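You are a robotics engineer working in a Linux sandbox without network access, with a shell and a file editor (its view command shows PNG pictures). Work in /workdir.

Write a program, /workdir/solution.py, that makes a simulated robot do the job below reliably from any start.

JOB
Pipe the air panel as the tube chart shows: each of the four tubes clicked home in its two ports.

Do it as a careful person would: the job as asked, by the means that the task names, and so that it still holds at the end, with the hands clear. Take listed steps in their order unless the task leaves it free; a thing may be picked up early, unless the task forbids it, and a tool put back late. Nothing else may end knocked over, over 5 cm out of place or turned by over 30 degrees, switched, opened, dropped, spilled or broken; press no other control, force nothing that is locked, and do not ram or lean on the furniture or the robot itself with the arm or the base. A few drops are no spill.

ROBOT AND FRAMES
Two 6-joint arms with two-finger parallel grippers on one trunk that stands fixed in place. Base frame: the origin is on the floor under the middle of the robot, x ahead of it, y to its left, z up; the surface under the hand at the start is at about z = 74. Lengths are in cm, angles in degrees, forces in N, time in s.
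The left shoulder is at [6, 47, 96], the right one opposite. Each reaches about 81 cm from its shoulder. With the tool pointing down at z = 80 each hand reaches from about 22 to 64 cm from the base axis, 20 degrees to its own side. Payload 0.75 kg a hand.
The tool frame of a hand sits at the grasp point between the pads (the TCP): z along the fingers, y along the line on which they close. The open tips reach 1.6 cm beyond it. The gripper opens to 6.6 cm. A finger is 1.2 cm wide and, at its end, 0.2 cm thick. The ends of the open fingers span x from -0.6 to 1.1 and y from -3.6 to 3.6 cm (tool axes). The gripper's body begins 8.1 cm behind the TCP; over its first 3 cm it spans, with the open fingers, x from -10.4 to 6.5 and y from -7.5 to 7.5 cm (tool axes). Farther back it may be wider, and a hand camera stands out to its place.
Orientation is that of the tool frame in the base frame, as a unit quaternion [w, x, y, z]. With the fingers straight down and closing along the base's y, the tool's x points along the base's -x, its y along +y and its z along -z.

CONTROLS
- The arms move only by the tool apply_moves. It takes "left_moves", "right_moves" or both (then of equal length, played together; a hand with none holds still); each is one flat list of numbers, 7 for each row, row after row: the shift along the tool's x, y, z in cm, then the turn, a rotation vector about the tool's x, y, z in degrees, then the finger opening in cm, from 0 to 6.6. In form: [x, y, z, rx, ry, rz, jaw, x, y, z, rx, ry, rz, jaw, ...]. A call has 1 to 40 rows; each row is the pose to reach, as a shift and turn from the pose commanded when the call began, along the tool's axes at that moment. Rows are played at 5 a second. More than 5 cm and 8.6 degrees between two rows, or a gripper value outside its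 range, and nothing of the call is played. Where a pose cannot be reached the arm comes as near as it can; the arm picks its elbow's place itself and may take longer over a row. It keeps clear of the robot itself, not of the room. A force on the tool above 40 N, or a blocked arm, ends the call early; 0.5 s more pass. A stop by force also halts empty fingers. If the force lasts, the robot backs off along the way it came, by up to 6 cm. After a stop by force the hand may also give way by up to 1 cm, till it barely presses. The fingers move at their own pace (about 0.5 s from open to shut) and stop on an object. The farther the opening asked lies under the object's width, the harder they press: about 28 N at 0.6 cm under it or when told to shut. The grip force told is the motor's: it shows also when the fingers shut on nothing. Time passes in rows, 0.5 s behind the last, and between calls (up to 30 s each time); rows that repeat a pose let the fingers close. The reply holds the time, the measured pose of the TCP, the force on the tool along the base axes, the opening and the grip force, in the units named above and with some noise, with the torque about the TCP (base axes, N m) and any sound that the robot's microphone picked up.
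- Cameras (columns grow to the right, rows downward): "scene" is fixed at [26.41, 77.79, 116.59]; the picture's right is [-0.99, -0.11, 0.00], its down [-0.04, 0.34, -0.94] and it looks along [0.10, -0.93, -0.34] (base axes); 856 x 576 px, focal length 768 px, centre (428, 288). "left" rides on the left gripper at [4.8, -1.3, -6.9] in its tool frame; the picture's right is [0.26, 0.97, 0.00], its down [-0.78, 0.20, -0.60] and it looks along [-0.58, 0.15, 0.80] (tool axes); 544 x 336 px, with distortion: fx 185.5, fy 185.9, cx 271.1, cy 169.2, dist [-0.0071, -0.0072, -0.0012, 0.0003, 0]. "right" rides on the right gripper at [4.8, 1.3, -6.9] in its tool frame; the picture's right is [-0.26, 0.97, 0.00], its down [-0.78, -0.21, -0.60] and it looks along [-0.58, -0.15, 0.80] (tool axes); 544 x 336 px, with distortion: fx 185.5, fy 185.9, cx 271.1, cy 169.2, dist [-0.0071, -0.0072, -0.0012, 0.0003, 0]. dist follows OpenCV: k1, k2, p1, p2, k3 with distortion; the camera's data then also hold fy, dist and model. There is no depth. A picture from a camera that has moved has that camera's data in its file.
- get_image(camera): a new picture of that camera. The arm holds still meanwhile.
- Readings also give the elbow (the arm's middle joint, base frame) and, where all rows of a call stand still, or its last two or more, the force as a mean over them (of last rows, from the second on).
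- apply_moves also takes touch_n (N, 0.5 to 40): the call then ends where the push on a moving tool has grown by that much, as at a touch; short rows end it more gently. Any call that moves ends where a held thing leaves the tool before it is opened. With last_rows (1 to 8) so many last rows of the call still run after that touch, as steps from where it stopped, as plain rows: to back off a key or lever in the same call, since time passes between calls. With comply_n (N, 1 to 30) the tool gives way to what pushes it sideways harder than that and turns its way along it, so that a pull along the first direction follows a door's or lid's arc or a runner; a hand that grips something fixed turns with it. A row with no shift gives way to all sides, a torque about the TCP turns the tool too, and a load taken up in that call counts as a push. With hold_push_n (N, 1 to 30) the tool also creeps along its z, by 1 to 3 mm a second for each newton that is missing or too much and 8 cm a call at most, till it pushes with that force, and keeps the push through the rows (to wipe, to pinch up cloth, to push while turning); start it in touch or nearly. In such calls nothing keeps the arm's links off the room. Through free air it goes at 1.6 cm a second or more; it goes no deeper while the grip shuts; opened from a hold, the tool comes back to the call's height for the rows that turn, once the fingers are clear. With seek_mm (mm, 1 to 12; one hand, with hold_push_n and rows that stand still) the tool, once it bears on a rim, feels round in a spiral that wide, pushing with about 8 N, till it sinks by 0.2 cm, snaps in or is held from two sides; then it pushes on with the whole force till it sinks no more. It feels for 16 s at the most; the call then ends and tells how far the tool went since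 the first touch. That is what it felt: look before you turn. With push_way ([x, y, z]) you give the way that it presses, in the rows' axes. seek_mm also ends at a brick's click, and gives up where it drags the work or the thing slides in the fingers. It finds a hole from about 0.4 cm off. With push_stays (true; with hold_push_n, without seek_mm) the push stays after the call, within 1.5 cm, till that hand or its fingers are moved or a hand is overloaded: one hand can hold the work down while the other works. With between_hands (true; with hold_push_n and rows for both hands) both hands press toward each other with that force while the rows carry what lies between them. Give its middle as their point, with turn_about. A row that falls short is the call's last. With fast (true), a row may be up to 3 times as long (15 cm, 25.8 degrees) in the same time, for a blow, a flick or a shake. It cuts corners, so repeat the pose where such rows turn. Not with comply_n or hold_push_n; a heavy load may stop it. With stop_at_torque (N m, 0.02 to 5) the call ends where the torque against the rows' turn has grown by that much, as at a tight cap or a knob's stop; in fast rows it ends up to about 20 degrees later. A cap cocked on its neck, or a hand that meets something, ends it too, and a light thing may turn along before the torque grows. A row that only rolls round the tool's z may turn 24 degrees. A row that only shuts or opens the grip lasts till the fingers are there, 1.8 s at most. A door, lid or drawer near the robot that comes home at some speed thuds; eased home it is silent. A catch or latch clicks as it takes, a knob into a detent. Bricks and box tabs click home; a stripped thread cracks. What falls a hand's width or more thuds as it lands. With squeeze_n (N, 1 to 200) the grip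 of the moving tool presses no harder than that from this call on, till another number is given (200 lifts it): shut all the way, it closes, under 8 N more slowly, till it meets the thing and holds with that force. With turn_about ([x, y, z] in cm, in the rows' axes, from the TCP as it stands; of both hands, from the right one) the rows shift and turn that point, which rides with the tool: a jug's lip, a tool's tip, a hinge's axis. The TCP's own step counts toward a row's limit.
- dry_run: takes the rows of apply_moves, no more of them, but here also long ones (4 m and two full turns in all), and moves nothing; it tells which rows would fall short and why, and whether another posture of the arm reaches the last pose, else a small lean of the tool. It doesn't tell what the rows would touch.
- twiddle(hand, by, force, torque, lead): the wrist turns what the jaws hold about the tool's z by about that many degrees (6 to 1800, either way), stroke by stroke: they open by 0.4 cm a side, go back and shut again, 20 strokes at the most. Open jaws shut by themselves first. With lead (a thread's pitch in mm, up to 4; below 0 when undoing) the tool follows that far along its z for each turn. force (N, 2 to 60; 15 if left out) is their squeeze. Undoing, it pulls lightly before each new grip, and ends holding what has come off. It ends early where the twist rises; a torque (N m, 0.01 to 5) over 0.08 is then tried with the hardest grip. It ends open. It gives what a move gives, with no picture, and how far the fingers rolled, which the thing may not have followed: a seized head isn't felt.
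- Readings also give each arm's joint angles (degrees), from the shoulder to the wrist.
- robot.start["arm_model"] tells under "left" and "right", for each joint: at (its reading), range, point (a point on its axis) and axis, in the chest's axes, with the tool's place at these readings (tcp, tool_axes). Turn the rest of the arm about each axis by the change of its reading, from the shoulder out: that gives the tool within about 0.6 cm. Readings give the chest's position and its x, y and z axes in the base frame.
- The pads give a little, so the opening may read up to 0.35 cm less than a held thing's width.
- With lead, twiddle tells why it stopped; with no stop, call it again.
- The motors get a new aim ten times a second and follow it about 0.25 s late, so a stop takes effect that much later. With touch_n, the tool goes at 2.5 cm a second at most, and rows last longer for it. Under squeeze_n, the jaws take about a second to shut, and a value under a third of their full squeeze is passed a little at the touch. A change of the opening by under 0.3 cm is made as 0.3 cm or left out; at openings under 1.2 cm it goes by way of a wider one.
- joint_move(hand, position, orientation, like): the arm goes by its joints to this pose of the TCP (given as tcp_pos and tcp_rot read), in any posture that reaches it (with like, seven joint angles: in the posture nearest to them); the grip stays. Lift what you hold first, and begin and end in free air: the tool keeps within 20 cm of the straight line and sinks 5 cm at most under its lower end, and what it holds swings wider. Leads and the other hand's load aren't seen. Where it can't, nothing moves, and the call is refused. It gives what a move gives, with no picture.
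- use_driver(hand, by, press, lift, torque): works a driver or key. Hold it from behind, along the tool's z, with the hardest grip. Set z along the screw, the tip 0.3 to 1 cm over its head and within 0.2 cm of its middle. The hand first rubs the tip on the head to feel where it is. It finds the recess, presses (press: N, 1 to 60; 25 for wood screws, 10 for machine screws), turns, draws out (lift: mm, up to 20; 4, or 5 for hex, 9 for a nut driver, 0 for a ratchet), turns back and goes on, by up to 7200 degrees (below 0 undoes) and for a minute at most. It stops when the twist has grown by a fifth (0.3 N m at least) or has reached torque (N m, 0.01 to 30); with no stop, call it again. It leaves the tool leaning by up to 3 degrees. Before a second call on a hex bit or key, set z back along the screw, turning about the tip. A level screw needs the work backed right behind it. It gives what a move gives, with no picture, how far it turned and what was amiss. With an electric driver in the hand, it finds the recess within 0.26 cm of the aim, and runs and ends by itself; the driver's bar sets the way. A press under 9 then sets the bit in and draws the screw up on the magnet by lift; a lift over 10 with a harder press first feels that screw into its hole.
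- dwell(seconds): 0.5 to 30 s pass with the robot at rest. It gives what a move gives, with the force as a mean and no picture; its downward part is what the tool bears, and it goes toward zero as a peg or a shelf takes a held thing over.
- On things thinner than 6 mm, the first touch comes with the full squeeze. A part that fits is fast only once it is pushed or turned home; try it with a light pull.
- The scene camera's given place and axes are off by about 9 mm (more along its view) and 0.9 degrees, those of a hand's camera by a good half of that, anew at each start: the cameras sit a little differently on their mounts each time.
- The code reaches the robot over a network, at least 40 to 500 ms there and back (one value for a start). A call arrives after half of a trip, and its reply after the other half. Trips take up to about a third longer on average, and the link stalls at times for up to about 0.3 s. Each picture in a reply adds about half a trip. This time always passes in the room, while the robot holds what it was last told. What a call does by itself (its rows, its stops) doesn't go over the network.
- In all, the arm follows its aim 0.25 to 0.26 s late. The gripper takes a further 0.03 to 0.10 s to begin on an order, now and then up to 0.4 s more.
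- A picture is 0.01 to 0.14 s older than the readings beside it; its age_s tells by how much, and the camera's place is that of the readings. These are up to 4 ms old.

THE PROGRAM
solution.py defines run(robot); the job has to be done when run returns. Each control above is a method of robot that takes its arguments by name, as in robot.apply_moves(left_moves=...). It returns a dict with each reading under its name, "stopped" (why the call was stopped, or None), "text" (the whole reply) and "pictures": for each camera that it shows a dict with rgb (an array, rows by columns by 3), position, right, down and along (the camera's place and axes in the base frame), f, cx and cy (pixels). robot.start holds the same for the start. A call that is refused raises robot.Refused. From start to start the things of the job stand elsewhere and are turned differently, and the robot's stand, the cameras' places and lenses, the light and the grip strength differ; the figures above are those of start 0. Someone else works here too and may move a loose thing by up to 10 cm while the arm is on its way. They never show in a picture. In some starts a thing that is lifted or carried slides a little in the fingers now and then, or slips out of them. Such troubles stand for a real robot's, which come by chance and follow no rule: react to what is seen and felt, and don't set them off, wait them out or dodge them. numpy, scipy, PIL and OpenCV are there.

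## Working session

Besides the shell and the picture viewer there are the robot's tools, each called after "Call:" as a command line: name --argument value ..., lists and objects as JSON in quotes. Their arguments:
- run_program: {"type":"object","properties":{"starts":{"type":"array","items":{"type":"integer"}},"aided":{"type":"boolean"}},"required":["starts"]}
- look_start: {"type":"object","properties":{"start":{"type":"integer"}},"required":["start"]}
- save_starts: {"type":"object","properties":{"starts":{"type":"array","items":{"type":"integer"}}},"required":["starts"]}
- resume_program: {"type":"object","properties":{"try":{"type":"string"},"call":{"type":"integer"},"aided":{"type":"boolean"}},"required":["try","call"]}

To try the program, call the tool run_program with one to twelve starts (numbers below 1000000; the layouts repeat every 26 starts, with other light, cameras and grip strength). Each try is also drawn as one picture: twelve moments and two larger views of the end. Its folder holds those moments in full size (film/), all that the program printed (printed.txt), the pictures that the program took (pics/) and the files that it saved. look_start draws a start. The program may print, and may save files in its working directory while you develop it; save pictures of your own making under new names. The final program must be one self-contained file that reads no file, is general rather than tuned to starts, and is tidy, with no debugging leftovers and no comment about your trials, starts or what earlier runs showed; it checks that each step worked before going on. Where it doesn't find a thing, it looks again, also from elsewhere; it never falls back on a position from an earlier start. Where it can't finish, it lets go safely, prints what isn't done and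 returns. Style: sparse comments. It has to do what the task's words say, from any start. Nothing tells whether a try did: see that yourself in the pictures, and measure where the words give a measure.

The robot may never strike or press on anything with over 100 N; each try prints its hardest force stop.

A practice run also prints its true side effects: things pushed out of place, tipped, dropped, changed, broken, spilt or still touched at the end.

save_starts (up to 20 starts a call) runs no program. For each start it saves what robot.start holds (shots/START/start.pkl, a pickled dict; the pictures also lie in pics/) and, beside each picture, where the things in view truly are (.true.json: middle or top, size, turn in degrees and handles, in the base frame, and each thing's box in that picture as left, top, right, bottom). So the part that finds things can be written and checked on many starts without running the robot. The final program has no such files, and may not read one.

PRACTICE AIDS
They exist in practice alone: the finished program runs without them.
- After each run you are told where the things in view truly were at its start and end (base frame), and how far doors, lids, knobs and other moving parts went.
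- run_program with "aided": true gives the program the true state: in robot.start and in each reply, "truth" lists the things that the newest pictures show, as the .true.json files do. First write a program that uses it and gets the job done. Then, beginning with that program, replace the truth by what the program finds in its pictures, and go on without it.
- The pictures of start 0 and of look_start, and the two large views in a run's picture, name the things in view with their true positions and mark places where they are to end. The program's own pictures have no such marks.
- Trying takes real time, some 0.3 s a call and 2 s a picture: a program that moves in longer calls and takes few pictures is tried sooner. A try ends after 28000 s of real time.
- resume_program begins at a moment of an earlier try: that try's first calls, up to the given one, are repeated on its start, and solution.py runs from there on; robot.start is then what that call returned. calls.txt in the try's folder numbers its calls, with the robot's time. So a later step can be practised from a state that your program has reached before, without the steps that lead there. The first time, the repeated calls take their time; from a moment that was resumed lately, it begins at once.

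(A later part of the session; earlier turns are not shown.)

Call:
run_program --starts '[376,377,378,379,380,381,382,383,384,385,386,387]'

```text
start 376: the program ran to its end; ended at 779 s after 431 calls; force stops 0; side effects: none; picture: runs/037_start376/film.png
truly, at the start (base frame, cm): blue air tube middle [34.9, -12.2, 74.4]; blue tube plug middle [36.5, 4.1, 74.7], turned 2.0 degrees; blue tube plug middle [33.2, -28.5, 74.7], turned 2.0 degrees; yellow air tube middle [27.2, -2.2, 74.4]; yellow tube plug middle [27.0, 14.2, 74.7], turned 7.0 degrees; yellow tube plug middle [26.8, -18.6, 74.7], turned 7.0 degrees; red air tube middle [38.3, 3.7, 74.4]; red tube plug middle [40.0, 20.0, 74.7], turned 0.0 degrees; red tube plug middle [36.5, -12.6, 74.7], turned -2.0 degrees; green air tube middle [34.4, -3.0, 74.4]; green tube plug middle [36.0, 13.3, 74.7], turned 30.0 degrees; green tube plug middle [32.3, -19.3, 74.7], turned 4.0 degrees
truly, at the end (base frame, cm): blue air tube middle [51.9, 3.9, 88.1]; blue tube plug middle [55.7, 11.0, 80.2], turned 135.0 degrees; blue tube plug middle [47.3, -3.0, 80.2], turned -22.0 degrees; yellow air tube middle [47.8, 6.1, 88.8]; yellow tube plug middle [47.3, 11.0, 80.2], turned 104.0 degrees; yellow tube plug middle [47.3, 1.5, 80.2], turned 16.0 degrees; red air tube middle [51.5, -7.7, 88.9]; red tube plug middle [47.3, -7.5, 80.2], turned 99.0 degrees; red tube plug middle [55.7, -8.0, 80.2], turned 136.0 degrees; green air tube middle [52.0, -16.4, 88.7]; green tube plug middle [47.3, -12.0, 80.2], turned 149.0 degrees; green tube plug middle [55.7, -21.0, 80.2], turned 53.0 degrees; magnet ring middle [28.5, -49.5, 74.4], turned -90.0 degrees; stepped seal middle [38.5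, -49.5, 74.5], turned -90.0 degrees; service box middle [40.5, 42.5, 75.8], turned -90.0 degrees; cylinder barrel middle [50.0, -49.5, 78.8], turned -90.0 degrees
All four tubes are clicked home.

start 377: the program ran to its end; ended at 919 s after 427 calls; force stops 0; side effects: none; picture: runs/037_start377/film.png
truly, at the start (base frame, cm): blue air tube middle [39.0, 3.9, 74.4]; blue tube plug middle [40.7, 20.2, 74.7], turned -11.0 degrees; blue tube plug middle [38.6, -12.5, 74.7], turned -7.0 degrees; yellow air tube middle [29.1, 11.2, 74.4]; yellow tube plug middle [28.7, 27.6, 74.7], turned 8.0 degrees; yellow tube plug middle [28.8, -5.2, 74.7], turned 8.0 degrees; red air tube middle [45.7, -0.3, 74.4]; red tube plug middle [44.5, 16.1, 74.7], turned 10.0 degrees; red tube plug middle [46.9, -16.6, 74.7], turned 8.0 degrees; green air tube middle [37.0, 16.3, 74.4]; green tube plug middle [40.8, 32.3, 74.7], turned 49.0 degrees; green tube plug middle [32.8, 0.4, 74.7], turned 42.0 degrees; service box middle [45.5, 57.5, 75.8], turned -90.0 degrees; magnet ring middle [33.5, -34.5, 74.4], turned -90.0 degrees
truly, at the end (base frame, cm): blue air tube middle [56.7, 19.0, 88.2]; blue tube plug middle [60.7, 26.0, 80.2], turned 112.0 degrees; blue tube plug middle [52.3, 12.0, 80.2], turned 27.0 degrees; yellow air tube middle [52.2, 21.3, 88.7]; yellow tube plug middle [52.3, 16.5, 80.2], turned -16.0 degrees; yellow tube plug middle [52.3, 26.0, 80.2], turned 46.0 degrees; red air tube middle [56.4, 7.3, 88.9]; red tube plug middle [60.7, 7.0, 80.2], turned 9.0 degrees; red tube plug middle [52.3, 7.5, 80.2], turned 70.0 degrees; green air tube middle [56.7, -1.6, 88.6]; green tube plug middle [52.3, 3.0, 80.2], turned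 -166.0 degrees; green tube plug middle [60.7, -6.0, 80.2], turned 1.0 degrees; magnet ring middle [33.5, -34.5, 74.4], turned -90.0 degrees; stepped seal middle [43.5, -34.5, 74.5], turned -90.0 degrees; cylinder barrel middle [55.0, -34.5, 78.8], turned -90.0 degrees
All four tubes are clicked home.

start 378: the program ran to its end; ended at 878 s after 416 calls; force stops 0; side effects: none; picture: runs/037_start378/film.png
truly, at the start (base frame, cm): blue air tube middle [33.2, -2.2, 74.4]; blue tube plug middle [30.4, 14.0, 74.7], turned 17.0 degrees; blue tube plug middle [35.8, -18.3, 74.7], turned 17.0 degrees; yellow air tube middle [23.3, -20.5, 74.4]; yellow tube plug middle [23.1, -4.1, 74.7], turned -15.0 degrees; yellow tube plug middle [23.2, -37.0, 74.8], turned -179.0 degrees; red air tube middle [37.5, -3.7, 74.4]; red tube plug middle [35.5, 12.6, 74.7], turned 13.0 degrees; red tube plug middle [39.5, -19.9, 74.7], turned 11.0 degrees; green air tube middle [27.6, -15.1, 74.4]; green tube plug middle [27.4, 1.3, 74.8], turned 175.0 degrees; green tube plug middle [30.1, -31.2, 74.8], turned 17.0 degrees; cylinder barrel middle [50.0, -54.5, 78.8], turned -90.0 degrees; stepped seal middle [38.5, -54.5, 74.5], turned -90.0 degrees; magnet ring middle [28.5, -54.5, 74.4], turned -90.0 degrees; service box middle [40.5, 37.5, 75.8], turned -90.0 degrees
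truly, at the end (base frame, cm): blue air tube middle [51.7, -0.7, 88.1]; blue tube plug middle [55.7, 6.0, 80.2], turned -131.0 degrees; blue tube plug middle [47.3, -8.0, 80.2], turned 18.0 degrees; yellow air tube middle [47.3, 1.2, 88.7]; yellow tube plug middle [47.3, -3.5, 80.2], turned -55.0 degrees; yellow tube plug middle [47.3, 6.0, 80.2], turned 16.0 degrees; red air tube middle [51.6, -12.7, 88.8]; red tube plug middle [47.3, -12.5, 80.2], turned 148.0 degrees; red tube plug middle [55.7, -13.0, 80.2], turned 113.0 degrees; green air tube middle [51.7, -21.7, 88.6]; green tube plug middle [47.3, -17.0, 80.2], turned -158.0 degrees; green tube plug middle [55.7, -26.0, 80.2], turned -9.0 degrees; service box middle [40.5, 37.5, 75.8], turned -90.0 degrees; magnet ring middle [28.5, -54.5, 74.4], turned -90.0 degrees; stepped seal middle [38.5, -54.5, 74.5], turned -90.0 degrees
All four tubes are clicked home.

start 379: the program ran to its end; ended at 1007 s after 517 calls; force stops 0; side effects: none; picture: runs/037_start379/film.png
truly, at the start (base frame, cm): blue air tube middle [35.1, 4.3, 74.4]; blue tube plug middle [35.5, 20.7, 74.7], turned 6.0 degrees; blue tube plug middle [34.6, -12.1, 74.7], turned 6.0 degrees; yellow air tube middle [29.4, 19.3, 74.4]; yellow tube plug middle [32.2, 35.4, 74.7], turned -3.0 degrees; yellow tube plug middle [25.9, 3.2, 74.7], turned -4.0 degrees; red air tube middle [38.5, 15.4, 74.4]; red tube plug middle [37.1, 31.7, 74.7], turned 11.0 degrees; red tube plug middle [39.9, -0.9, 74.7], turned 9.0 degrees; green air tube middle [30.6, 7.7, 74.5]; green tube plug middle [29.2, 24.1, 74.8], turned 94.0 degrees; green tube plug middle [31.1, -8.7, 74.7], turned 10.0 degrees; stepped seal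 middle [38.5, -34.5, 74.5], turned -90.0 degrees; magnet ring middle [28.5, -34.5, 74.4], turned -90.0 degrees; cylinder barrel middle [50.0, -34.5, 78.8], turned -90.0 degrees; service box middle [40.5, 57.5, 75.8], turned -90.0 degrees
truly, at the end (base frame, cm): blue air tube middle [51.8, 19.1, 88.1]; blue tube plug middle [55.7, 26.0, 80.2], turned 145.0 degrees; blue tube plug middle [47.3, 12.0, 80.2], turned 30.0 degrees; yellow air tube middle [48.0, 21.0, 88.6]; yellow tube plug middle [47.3, 16.5, 80.2], turned 174.0 degrees; yellow tube plug middle [47.3, 26.0, 80.2], turned 46.0 degrees; red air tube middle [51.7, 7.4, 88.7]; red tube plug middle [47.3, 7.5, 80.2], turned -151.0 degrees; red tube plug middle [55.7, 7.0, 80.2], turned 4.0 degrees; green air tube middle [51.7, -1.5, 88.6]; green tube plug middle [47.3, 3.0, 80.2], turned -157.0 degrees; green tube plug middle [55.7, -6.0, 80.2], turned 3.0 degrees; magnet ring middle [28.5, -34.5, 74.4], turned -90.0 degrees; stepped seal middle [38.5, -34.5, 74.5], turned -90.0 degrees; cylinder barrel middle [50.0, -34.5, 78.8], turned -90.0 degrees
All four tubes are clicked home.

start 380: the program ran to its end; ended at 1048 s after 527 calls; force stops 0; side effects: none; picture: runs/037_start380/film.png
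truly, at the start (base frame, cm): blue air tube middle [37.0, 15.4, 74.4]; blue tube plug middle [34.7, 31.6, 74.7], turned 16.0 degrees; blue tube plug middle [39.3, -0.9, 74.7], turned 16.0 degrees; yellow air tube middle [28.4, 8.1, 74.4]; yellow tube plug middle [27.5, 24.5, 74.7], turned 9.0 degrees; yellow tube plug middle [28.7, -8.3, 74.7], turned 9.0 degrees; red air tube middle [42.9, 4.3, 74.4]; red tube plug middle [43.3, 20.7, 74.7], turned 5.0 degrees; red tube plug middle [42.5, -12.0, 74.7], turned 2.0 degrees; green air tube middle [33.6, 1.1, 74.4]; green tube plug middle [35.5, 17.4, 74.7], turned 35.0 degrees; green tube plug middle [31.0, -15.1, 74.7], turned 3.0 degrees; magnet ring middle [33.5, -34.5, 74.4], turned -90.0 degrees; stepped seal middle [43.5, -34.5, 74.5], turned -90.0 degrees; cylinder barrel middle [55.0, -34.5, 78.8], turned -90.0 degrees; service box middle [45.5, 57.5, 75.8], turned -90.0 degrees
truly, at the end (base frame, cm): blue air tube middle [56.9, 19.1, 88.1]; blue tube plug middle [60.7, 26.0, 80.2], turned 144.0 degrees; blue tube plug middle [52.3, 12.0, 80.2], turned 24.0 degrees; yellow air tube middle [52.1, 21.7, 88.7]; yellow tube plug middle [52.3, 16.5, 80.2], turned -128.0 degrees; yellow tube plug middle [52.3, 26.0, 80.2], turned 48.0 degrees; red air tube middle [56.6, 7.2, 88.9]; red tube plug middle [60.7, 7.0, 80.2], turned 77.0 degrees; red tube plug middle [52.3, 7.5, 80.2], turned 41.0 degrees; green air tube middle [56.7, -1.7, 88.6]; green tube plug middle [52.3, 3.0, 80.2], turned 175.0 degrees; green tube plug middle [60.7, -6.0, 80.2], turned -34.0 degrees; magnet ring middle [33.5, -34.5, 74.4], turned -90.0 degrees; stepped seal middle [43.5, -34.5, 74.5], turned -90.0 degrees; cylinder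 barrel middle [55.0, -34.5, 78.8], turned -90.0 degrees
green tube: the plug has slid in the fingers
green tube: the plug has slid in the fingers
All four tubes are clicked home.

start 381: the program ran to its end; ended at 887 s after 482 calls; force stops 0; side effects: none; picture: runs/037_start381/film.png
truly, at the start (base frame, cm): blue air tube middle [36.6, 9.5, 74.7]; blue tube plug middle [41.5, 25.1, 74.7], turned 152.0 degrees; blue tube plug middle [32.7, -6.4, 74.7], turned -11.0 degrees; yellow air tube middle [29.3, -4.9, 74.4]; yellow tube plug middle [24.5, 10.8, 74.7], turned 92.0 degrees; yellow tube plug middle [33.7, -20.7, 74.7], turned 26.0 degrees; red air tube middle [37.9, 3.3, 74.4]; red tube plug middle [36.0, 19.6, 74.7], turned 22.0 degrees; red tube plug middle [39.1, -13.0, 74.7], turned 27.0 degrees; green air tube middle [27.4, -5.0, 74.7]; green tube plug middle [28.4, 11.4, 74.8], turned 87.0 degrees; green tube plug middle [26.0, -21.3, 74.7], turned 12.0 degrees; service box middle [40.5, 52.5, 75.8], turned -90.0 degrees; magnet ring middle [28.5, -39.5, 74.4], turned -90.0 degrees; tube chart middle [71.5, 0.0, 87.3], turned -88.0 degrees
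truly, at the end (base frame, cm): blue air tube middle [52.0, 14.1, 88.1]; blue tube plug middle [55.7, 21.0, 80.2], turned 155.0 degrees; blue tube plug middle [47.3, 7.0, 80.2], turned 28.0 degrees; yellow air tube middle [47.1, 16.4, 88.7]; yellow tube plug middle [47.3, 21.0, 80.2], turned -64.0 degrees; yellow tube plug middle [47.3, 11.5, 80.2], turned 2.0 degrees; red air tube middle [51.7, 2.4, 88.7]; red tube plug middle [47.3, 2.5, 80.2], turned -160.0 degrees; red tube plug middle [55.7, 2.0, 80.2], turned 7.0 degrees; green air tube middle [51.7, -6.7, 88.6]; green tube plug middle [47.3, -2.0, 80.2], turned -159.0 degrees; green tube plug middle [55.7, -11.0, 80.2], turned -18.0 degrees; magnet ring middle [28.5, -39.5, 74.4], turned -90.0 degrees; stepped seal middle [38.5, -39.5, 74.5], turned -90.0 degrees; cylinder barrel middle [50.0, -39.5, 78.8], turned -90.0 degrees
green tube: the plug has slid in the fingers
All four tubes are clicked home.

start 382: the program ran to its end; ended at 766 s after 410 calls; force stops 0; side effects: none; picture: runs/037_start382/film.png
truly, at the start (base frame, cm): blue air tube middle [34.7, 1.4, 74.4]; blue tube plug middle [34.8, 17.8, 74.7], turned 7.0 degrees; blue tube plug middle [34.6, -15.0, 74.7], turned 8.0 degrees; yellow air tube middle [28.3, 9.5, 74.4]; yellow tube plug middle [27.8, 25.9, 74.7], turned 43.0 degrees; yellow tube plug middle [27.9, -6.9, 74.7], turned 0.0 degrees; red air tube middle [37.8, -9.2, 74.4]; red tube plug middle [38.3, 7.2, 74.7], turned 4.0 degrees; red tube plug middle [37.4, -25.5, 74.7], turned 2.0 degrees; green air tube middle [29.3, -6.6, 74.7]; green tube plug middle [26.5, 9.6, 74.8], turned 99.0 degrees; green tube plug middle [31.7, -22.8,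 74.7], turned 4.0 degrees; cylinder barrel middle [50.0, -44.5, 78.8], turned -90.0 degrees; stepped seal middle [38.5, -44.5, 74.5], turned -90.0 degrees; magnet ring middle [28.5, -44.5, 74.4], turned -90.0 degrees; tube chart middle [73.0, 4.7, 87.3], turned -92.0 degrees
truly, at the end (base frame, cm): blue air tube middle [51.8, 9.1, 88.1]; blue tube plug middle [55.7, 16.0, 80.2], turned -180.0 degrees; blue tube plug middle [47.3, 2.0, 80.2], turned -22.0 degrees; yellow air tube middle [47.9, 11.2, 88.8]; yellow tube plug middle [47.3, 16.0, 80.2], turned 109.0 degrees; yellow tube plug middle [47.3, 6.5, 80.2], turned 44.0 degrees; red air tube middle [51.9, -3.0, 88.7]; red tube plug middle [55.7, -3.0, 80.2], turned 170.0 degrees; red tube plug middle [47.3, -2.5, 80.2], turned -22.0 degrees; green air tube middle [51.9, -11.4, 88.7]; green tube plug middle [47.3, -7.0, 80.2], turned 152.0 degrees; green tube plug middle [55.7, -16.0, 80.2], turned 120.0 degrees; magnet ring middle [28.5, -44.5, 74.4], turned -90.0 degrees; stepped seal middle [38.5, -44.5, 74.5], turned -90.0 degrees; service box middle [40.5, 47.5, 75.8], turned -90.0 degrees
All four tubes are clicked home.

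start 383: the program ran to its end; ended at 1106 s after 582 calls; force stops 0; side effects: none; picture: runs/037_start383/film.png
truly, at the start (base frame, cm): blue air tube middle [35.2, 10.2, 74.7]; blue tube plug middle [31.9, 26.3, 74.8], turned -175.0 degrees; blue tube plug middle [39.5, -5.6, 74.7], turned 18.0 degrees; yellow air tube middle [32.8, 10.3, 74.4]; yellow tube plug middle [37.0, 26.0, 74.7], turned -4.0 degrees; yellow tube plug middle [26.2, -4.6, 74.7], turned -36.0 degrees; red air tube middle [35.8, -0.7, 74.4]; red tube plug middle [37.0, 15.7, 74.7], turned 41.0 degrees; red tube plug middle [34.8, -17.0, 74.7], turned 0.0 degrees; green air tube middle [30.9, -8.7, 74.7]; green tube plug middle [25.5, 6.8, 74.8], turned 110.0 degrees; green tube plug middle [34.3, -24.7, 74.7], turned -143.0 degrees; stepped seal middle [38.5, -39.5, 74.5], turned -90.0 degrees; magnet ring middle [28.5, -39.5, 74.4], turned -90.0 degrees; cylinder barrel middle [50.0, -39.5, 78.8], turned -90.0 degrees; tube chart middle [73.0, 9.7, 87.3], turned -92.0 degrees
truly, at the end (base frame, cm): blue air tube middle [50.9, 14.1, 88.0]; blue tube plug middle [55.7, 21.0, 80.2], turned 9.0 degrees; blue tube plug middle [47.3, 7.0, 80.2], turned 6.0 degrees; yellow air tube middle [48.4, 15.5, 88.4]; yellow tube plug middle [47.3, 11.5, 80.2], turned 147.0 degrees; yellow tube plug middle [47.3, 21.0, 80.2], turned 23.0 degrees; red air tube middle [51.7, 2.3, 88.7]; red tube plug middle [47.3, 2.5, 80.2], turned -161.0 degrees; red tube plug middle [55.7, 2.0, 80.2], turned -29.0 degrees; green air tube middle [51.8, -6.6, 88.6]; green tube plug middle [47.3, -2.0, 80.2], turned -166.0 degrees; green tube plug middle [55.7, -11.0, 80.2], turned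 -11.0 degrees; magnet ring middle [28.5, -39.5, 74.4], turned -90.0 degrees; stepped seal middle [38.5, -39.5, 74.5], turned -90.0 degrees; cylinder barrel middle [50.0, -39.5, 78.8], turned -90.0 degrees; service box middle [40.5, 52.5, 75.8], turned -90.0 degrees
All four tubes are clicked home.

start 384: the program ran to its end; ended at 828 s after 450 calls; force stops 0; side effects: none; picture: runs/037_start384/film.png
truly, at the start (base frame, cm): blue air tube middle [38.1, 8.1, 74.8]; blue tube plug middle [35.2, 24.2, 74.8], turned 104.0 degrees; blue tube plug middle [39.3, -8.2, 74.7], turned -1.0 degrees; yellow air tube middle [37.4, 20.2, 74.6]; yellow tube plug middle [43.5, 35.4, 74.7], turned 7.0 degrees; yellow tube plug middle [30.2, 5.6, 74.7], turned 146.0 degrees; red air tube middle [43.4, 6.9, 74.4]; red tube plug middle [44.0, 23.3, 74.7], turned 3.0 degrees; red tube plug middle [42.7, -9.5, 74.7], turned 1.0 degrees; green air tube middle [37.4, 17.7, 74.4]; green tube plug middle [37.1, 34.1, 74.7], turned 169.0 degrees; green tube plug middle [36.9, 1.3, 74.7], turned 153.0 degrees; magnet ring middle [33.5, -34.5, 74.4], turned -90.0 degrees; stepped seal middle [43.5, -34.5, 74.5], turned -90.0 degrees; cylinder barrel middle [55.0, -34.5, 78.8], turned -90.0 degrees
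truly, at the end (base frame, cm): blue air tube middle [56.6, 19.1, 88.1]; blue tube plug middle [60.7, 26.0, 80.2], turned -130.0 degrees; blue tube plug middle [52.3, 12.0, 80.2], turned -23.0 degrees; yellow air tube middle [52.8, 21.0, 88.7]; yellow tube plug middle [52.3, 26.0, 80.2], turned 124.0 degrees; yellow tube plug middle [52.3, 16.5, 80.2], turned -28.0 degrees; red air tube middle [56.8, 7.0, 88.8]; red tube plug middle [60.7, 7.0, 80.2], turned 129.0 degrees; red tube plug middle [52.3, 7.5, 80.2], turned -10.0 degrees; green air tube middle [57.0, -1.5, 88.7]; green tube plug middle [52.3, 3.0, 80.2], turned 152.0 degrees; green tube plug middle [60.7, -6.0, 80.2], turned 27.0 degrees; magnet ring middle [33.5, -34.5, 74.4], turned -90.0 degrees; stepped seal middle [43.5, -34.5, 74.5], turned -90.0 degrees; cylinder barrel middle [55.0, -34.5, 78.8], turned -90.0 degrees
All four tubes are clicked home.

start 385: the program ran to its end; ended at 901 s after 479 calls; force stops 0; side effects: none; picture: runs/037_start385/film.png
truly, at the start (base frame, cm): blue air tube middle [34.3, -4.6, 74.4]; blue tube plug middle [35.3, 11.8, 74.7], turned 40.0 degrees; blue tube plug middle [33.1, -20.9, 74.7], turned 6.0 degrees; yellow air tube middle [27.9, 0.6, 74.4]; yellow tube plug middle [30.3, 16.9, 74.7], turned -2.0 degrees; yellow tube plug middle [24.9, -15.5, 74.7], turned -2.0 degrees; red air tube middle [35.6, -12.6, 74.4]; red tube plug middle [36.6, 3.8, 74.7], turned 4.0 degrees; red tube plug middle [34.4, -28.9, 74.7], turned 3.0 degrees; green air tube middle [37.1, -17.2, 74.8]; green tube plug middle [31.5, -1.8, 74.8], turned -171.0 degrees; green tube plug middle [42.4, -32.8, 74.7], turned 19.0 degrees; cylinder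 barrel middle [50.0, -49.5, 78.8], turned -90.0 degrees; stepped seal middle [38.5, -49.5, 74.5], turned -90.0 degrees; magnet ring middle [28.5, -49.5, 74.4], turned -90.0 degrees; cylinder base middle [38.7, -63.0, 76.2], turned -90.0 degrees
truly, at the end (base frame, cm): blue air tube middle [51.8, 4.2, 88.1]; blue tube plug middle [55.7, 11.0, 80.2], turned 176.0 degrees; blue tube plug middle [47.3, -3.0, 80.2], turned 23.0 degrees; yellow air tube middle [47.4, 6.1, 88.7]; yellow tube plug middle [47.3, 11.0, 80.2], turned -152.0 degrees; yellow tube plug middle [47.3, 1.5, 80.2], turned -44.0 degrees; red air tube middle [51.7, -7.8, 88.7]; red tube plug middle [47.3, -7.5, 80.2], turned -156.0 degrees; red tube plug middle [55.7, -8.0, 80.2], turned -27.0 degrees; green air tube middle [51.9, -16.3, 88.6]; green tube plug middle [47.3, -12.0, 80.2], turned -158.0 degrees; green tube plug middle [55.7, -21.0, 80.2], turned 40.0 degrees; magnet ring middle [28.5, -49.5, 74.4], turned -90.0 degrees; stepped seal middle [38.5, -49.5, 74.5], turned -90.0 degrees; service box middle [40.5, 42.5, 75.8], turned -90.0 degrees; cylinder barrel middle [50.0, -49.5, 78.8], turned -90.0 degrees
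All four tubes are clicked home.

start 386: the program ran to its end; ended at 1107 s after 602 calls; force stops 0; side effects: none; picture: runs/037_start386/film.png
truly, at the start (base frame, cm): blue air tube middle [33.7, 6.3, 74.4]; blue tube plug middle [35.3, 22.7, 74.7], turned 2.0 degrees; blue tube plug middle [32.1, -10.0, 74.7], turned 3.0 degrees; yellow air tube middle [24.3, 3.9, 74.4]; yellow tube plug middle [22.9, 20.3, 74.7], turned 11.0 degrees; yellow tube plug middle [25.0, -12.4, 74.7], turned 11.0 degrees; red air tube middle [38.9, 5.1, 74.4]; red tube plug middle [39.1, 21.5, 74.7], turned 5.0 degrees; red tube plug middle [38.7, -11.3, 74.7], turned 3.0 degrees; green air tube middle [29.0, -11.1, 74.4]; green tube plug middle [31.5, 5.1, 74.7], turned 44.0 degrees; green tube plug middle [26.0, -27.2, 74.7], turned 1.0 degrees; cylinder barrel middle [50.0, -44.5, 78.8], turned -90.0 degrees; stepped seal middle [38.5, -44.5, 74.5], turned -90.0 degrees; magnet ring middle [28.5, -44.5, 74.4], turned -90.0 degrees; tube chart middle [74.3, -7.3, 87.3], turned -92.0 degrees
truly, at the end (base frame, cm): blue air tube middle [51.7, 9.2, 88.1]; blue tube plug middle [55.7, 16.0, 80.2], turned -157.0 degrees; blue tube plug middle [47.3, 2.0, 80.2], turned -22.0 degrees; yellow air tube middle [47.6, 10.9, 88.6]; yellow tube plug middle [47.3, 6.5, 80.2], turned -102.0 degrees; yellow tube plug middle [47.3, 16.0, 80.2], turned -27.0 degrees; red air tube middle [51.7, -2.6, 88.8]; red tube plug middle [47.3, -2.5, 80.2], turned 159.0 degrees; red tube plug middle [55.7, -3.0, 80.2], turned 101.0 degrees; green air tube middle [51.8, -11.7, 88.7]; green tube plug middle [47.3, -7.0, 80.2], turned 158.0 degrees; green tube plug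 middle [55.7, -16.0, 80.2], turned 3.0 degrees; magnet ring middle [28.5, -44.5, 74.4], turned -90.0 degrees; stepped seal middle [38.5, -44.5, 74.5], turned -90.0 degrees; cylinder barrel middle [50.0, -44.5, 78.8], turned -90.0 degrees; service box middle [40.5, 47.5, 75.8], turned -90.0 degrees
green tube: the stem did not go in
green tube: the plug has slid in the fingers
All four tubes are clicked home.

start 387: the program ran to its end; ended at 811 s after 462 calls; force stops 0; side effects: none; picture: runs/037_start387/film.png
truly, at the start (base frame, cm): blue air tube middle [33.8, 3.5, 74.4]; blue tube plug middle [34.3, 19.9, 74.7], turned 6.0 degrees; blue tube plug middle [33.2, -12.9, 74.7], turned 6.0 degrees; yellow air tube middle [26.2, 4.4, 74.4]; yellow tube plug middle [28.8, 20.6, 74.7], turned -3.0 degrees; yellow tube plug middle [23.0, -11.7, 74.7], turned -3.0 degrees; red air tube middle [37.7, 8.6, 74.4]; red tube plug middle [37.8, 25.0, 74.7], turned 5.0 degrees; red tube plug middle [37.5, -7.8, 74.7], turned 3.0 degrees; green air tube middle [34.9, -7.3, 74.4]; green tube plug middle [36.4, 9.1, 74.7], turned 30.0 degrees; green tube plug middle [32.9, -23.6, 74.7], turned 5.0 degrees; magnet ring middle [28.5, -44.5, 74.4], turned -90.0 degrees; stepped seal middle [38.5, -44.5, 74.5], turned -90.0 degrees; cylinder barrel middle [50.0, -44.5, 78.8], turned -90.0 degrees; tube chart middle [71.8, -9.5, 87.3], turned -94.0 degrees
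truly, at the end (base frame, cm): blue air tube middle [51.7, 9.0, 88.1]; blue tube plug middle [55.7, 16.0, 80.2], turned 130.0 degrees; blue tube plug middle [47.3, 2.0, 80.2], turned -13.0 degrees; yellow air tube middle [47.8, 11.1, 88.8]; yellow tube plug middle [47.3, 16.0, 80.2], turned 81.0 degrees; yellow tube plug middle [47.3, 6.5, 80.2], turned 68.0 degrees; red air tube middle [51.7, -2.5, 88.8]; red tube plug middle [47.3, -2.5, 80.2], turned 157.0 degrees; red tube plug middle [55.7, -3.0, 80.2], turned 88.0 degrees; green air tube middle [51.8, -11.6, 88.6]; green tube plug middle [47.3, -7.0, 80.2], turned -175.0 degrees; green tube plug middle [55.7, -16.0, 80.2], turned 2.0 degrees; magnet ring middle [28.5, -44.5, 74.4], turned -90.0 degrees; stepped seal middle [38.5, -44.5, 74.5], turned -90.0 degrees; cylinder barrel middle [50.0, -44.5, 78.8], turned -90.0 degrees; service box middle [40.5, 47.5, 75.8], turned -90.0 degrees
blue tube: the plug left the fingers
All four tubes are clicked home.
```

View /workdir/runs/037_start387/film.png

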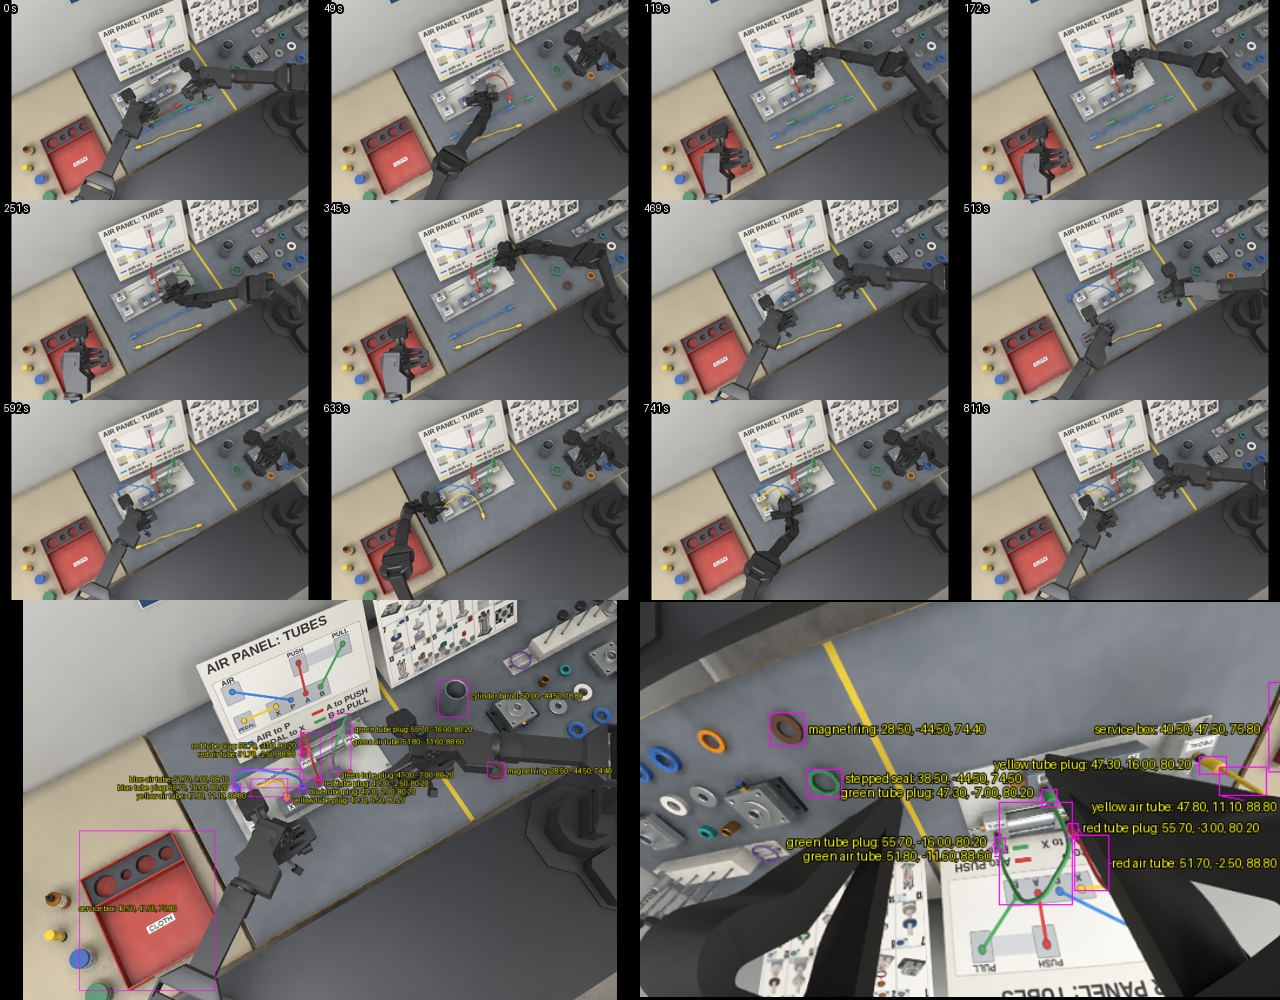

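View /workdir/runs/037_start386/film.png

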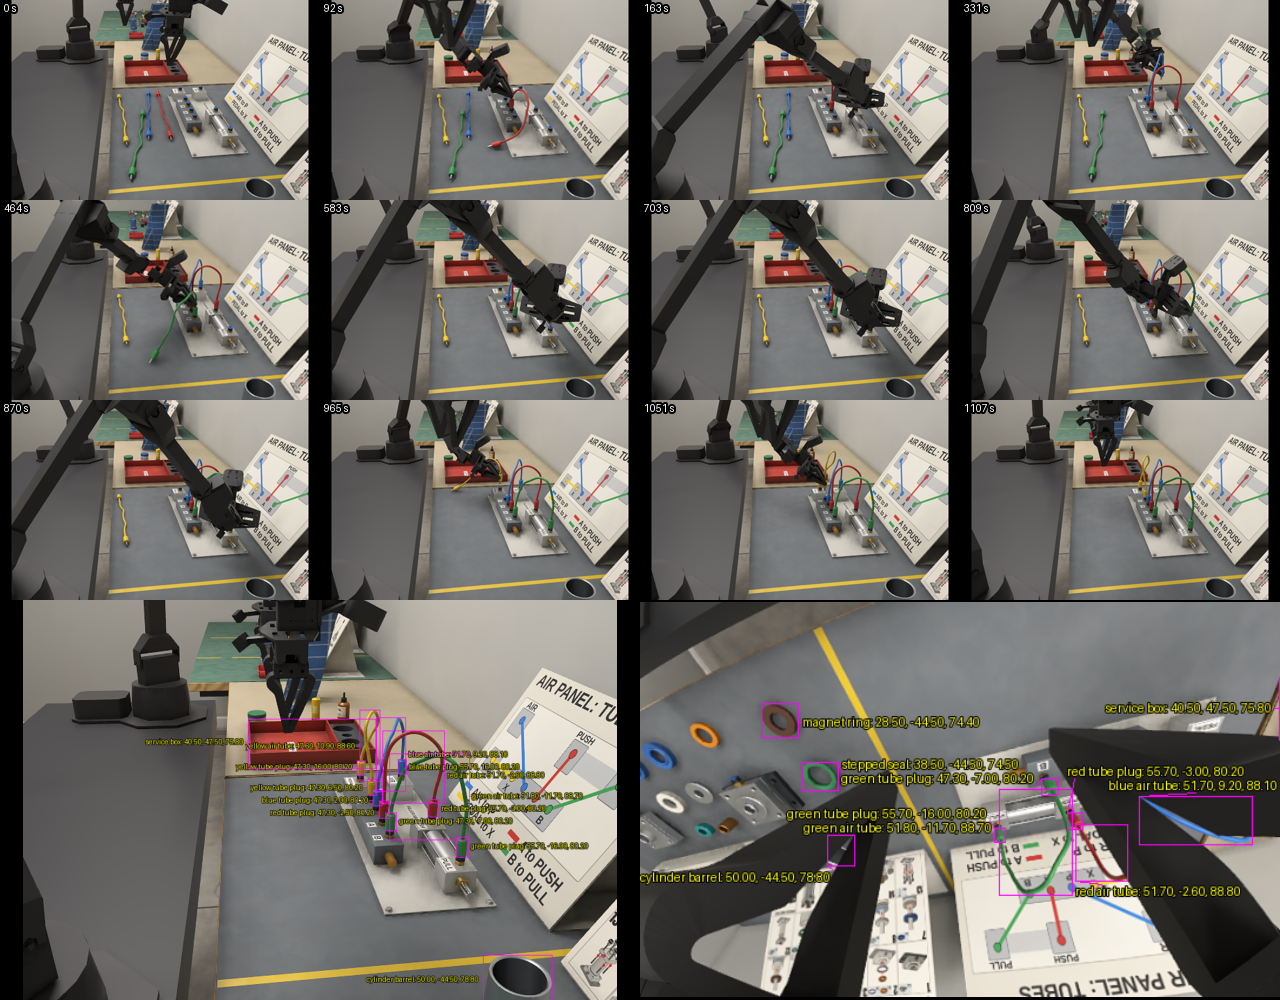

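```bash
cd /workdir; md5sum solution.py final_037.py; tail -n 4 runs/037_*/printed.txt | grep -v '^$'; grep -hvE 'apply_moves$|get_image$|dry_run$' runs/037_*/calls.txt | head
```

```text
10101007b95c5de0c8c0c8641733cf71  solution.py
10101007b95c5de0c8c0c8641733cf71  final_037.py
==> runs/037_start376/printed.txt <==
All four tubes are clicked home.
==> runs/037_start377/printed.txt <==
All four tubes are clicked home.
==> runs/037_start378/printed.txt <==
All four tubes are clicked home.
==> runs/037_start379/printed.txt <==
All four tubes are clicked home.
==> runs/037_start380/printed.txt <==
green tube: the plug has slid in the fingers
green tube: the plug has slid in the fingers
All four tubes are clicked home.
==> runs/037_start381/printed.txt <==
green tube: the plug has slid in the fingers
All four tubes are clicked home.
==> runs/037_start382/printed.txt <==
All four tubes are clicked home.
==> runs/037_start383/printed.txt <==
All four tubes are clicked home.
==> runs/037_start384/printed.txt <==
All four tubes are clicked home.
==> runs/037_start385/printed.txt <==
All four tubes are clicked home.
==> runs/037_start386/printed.txt <==
green tube: the stem did not go in
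green tube: the plug has slid in the fingers
All four tubes are clicked home.
==> runs/037_start387/printed.txt <==
blue tube: the plug left the fingers
All four tubes are clicked home.
```

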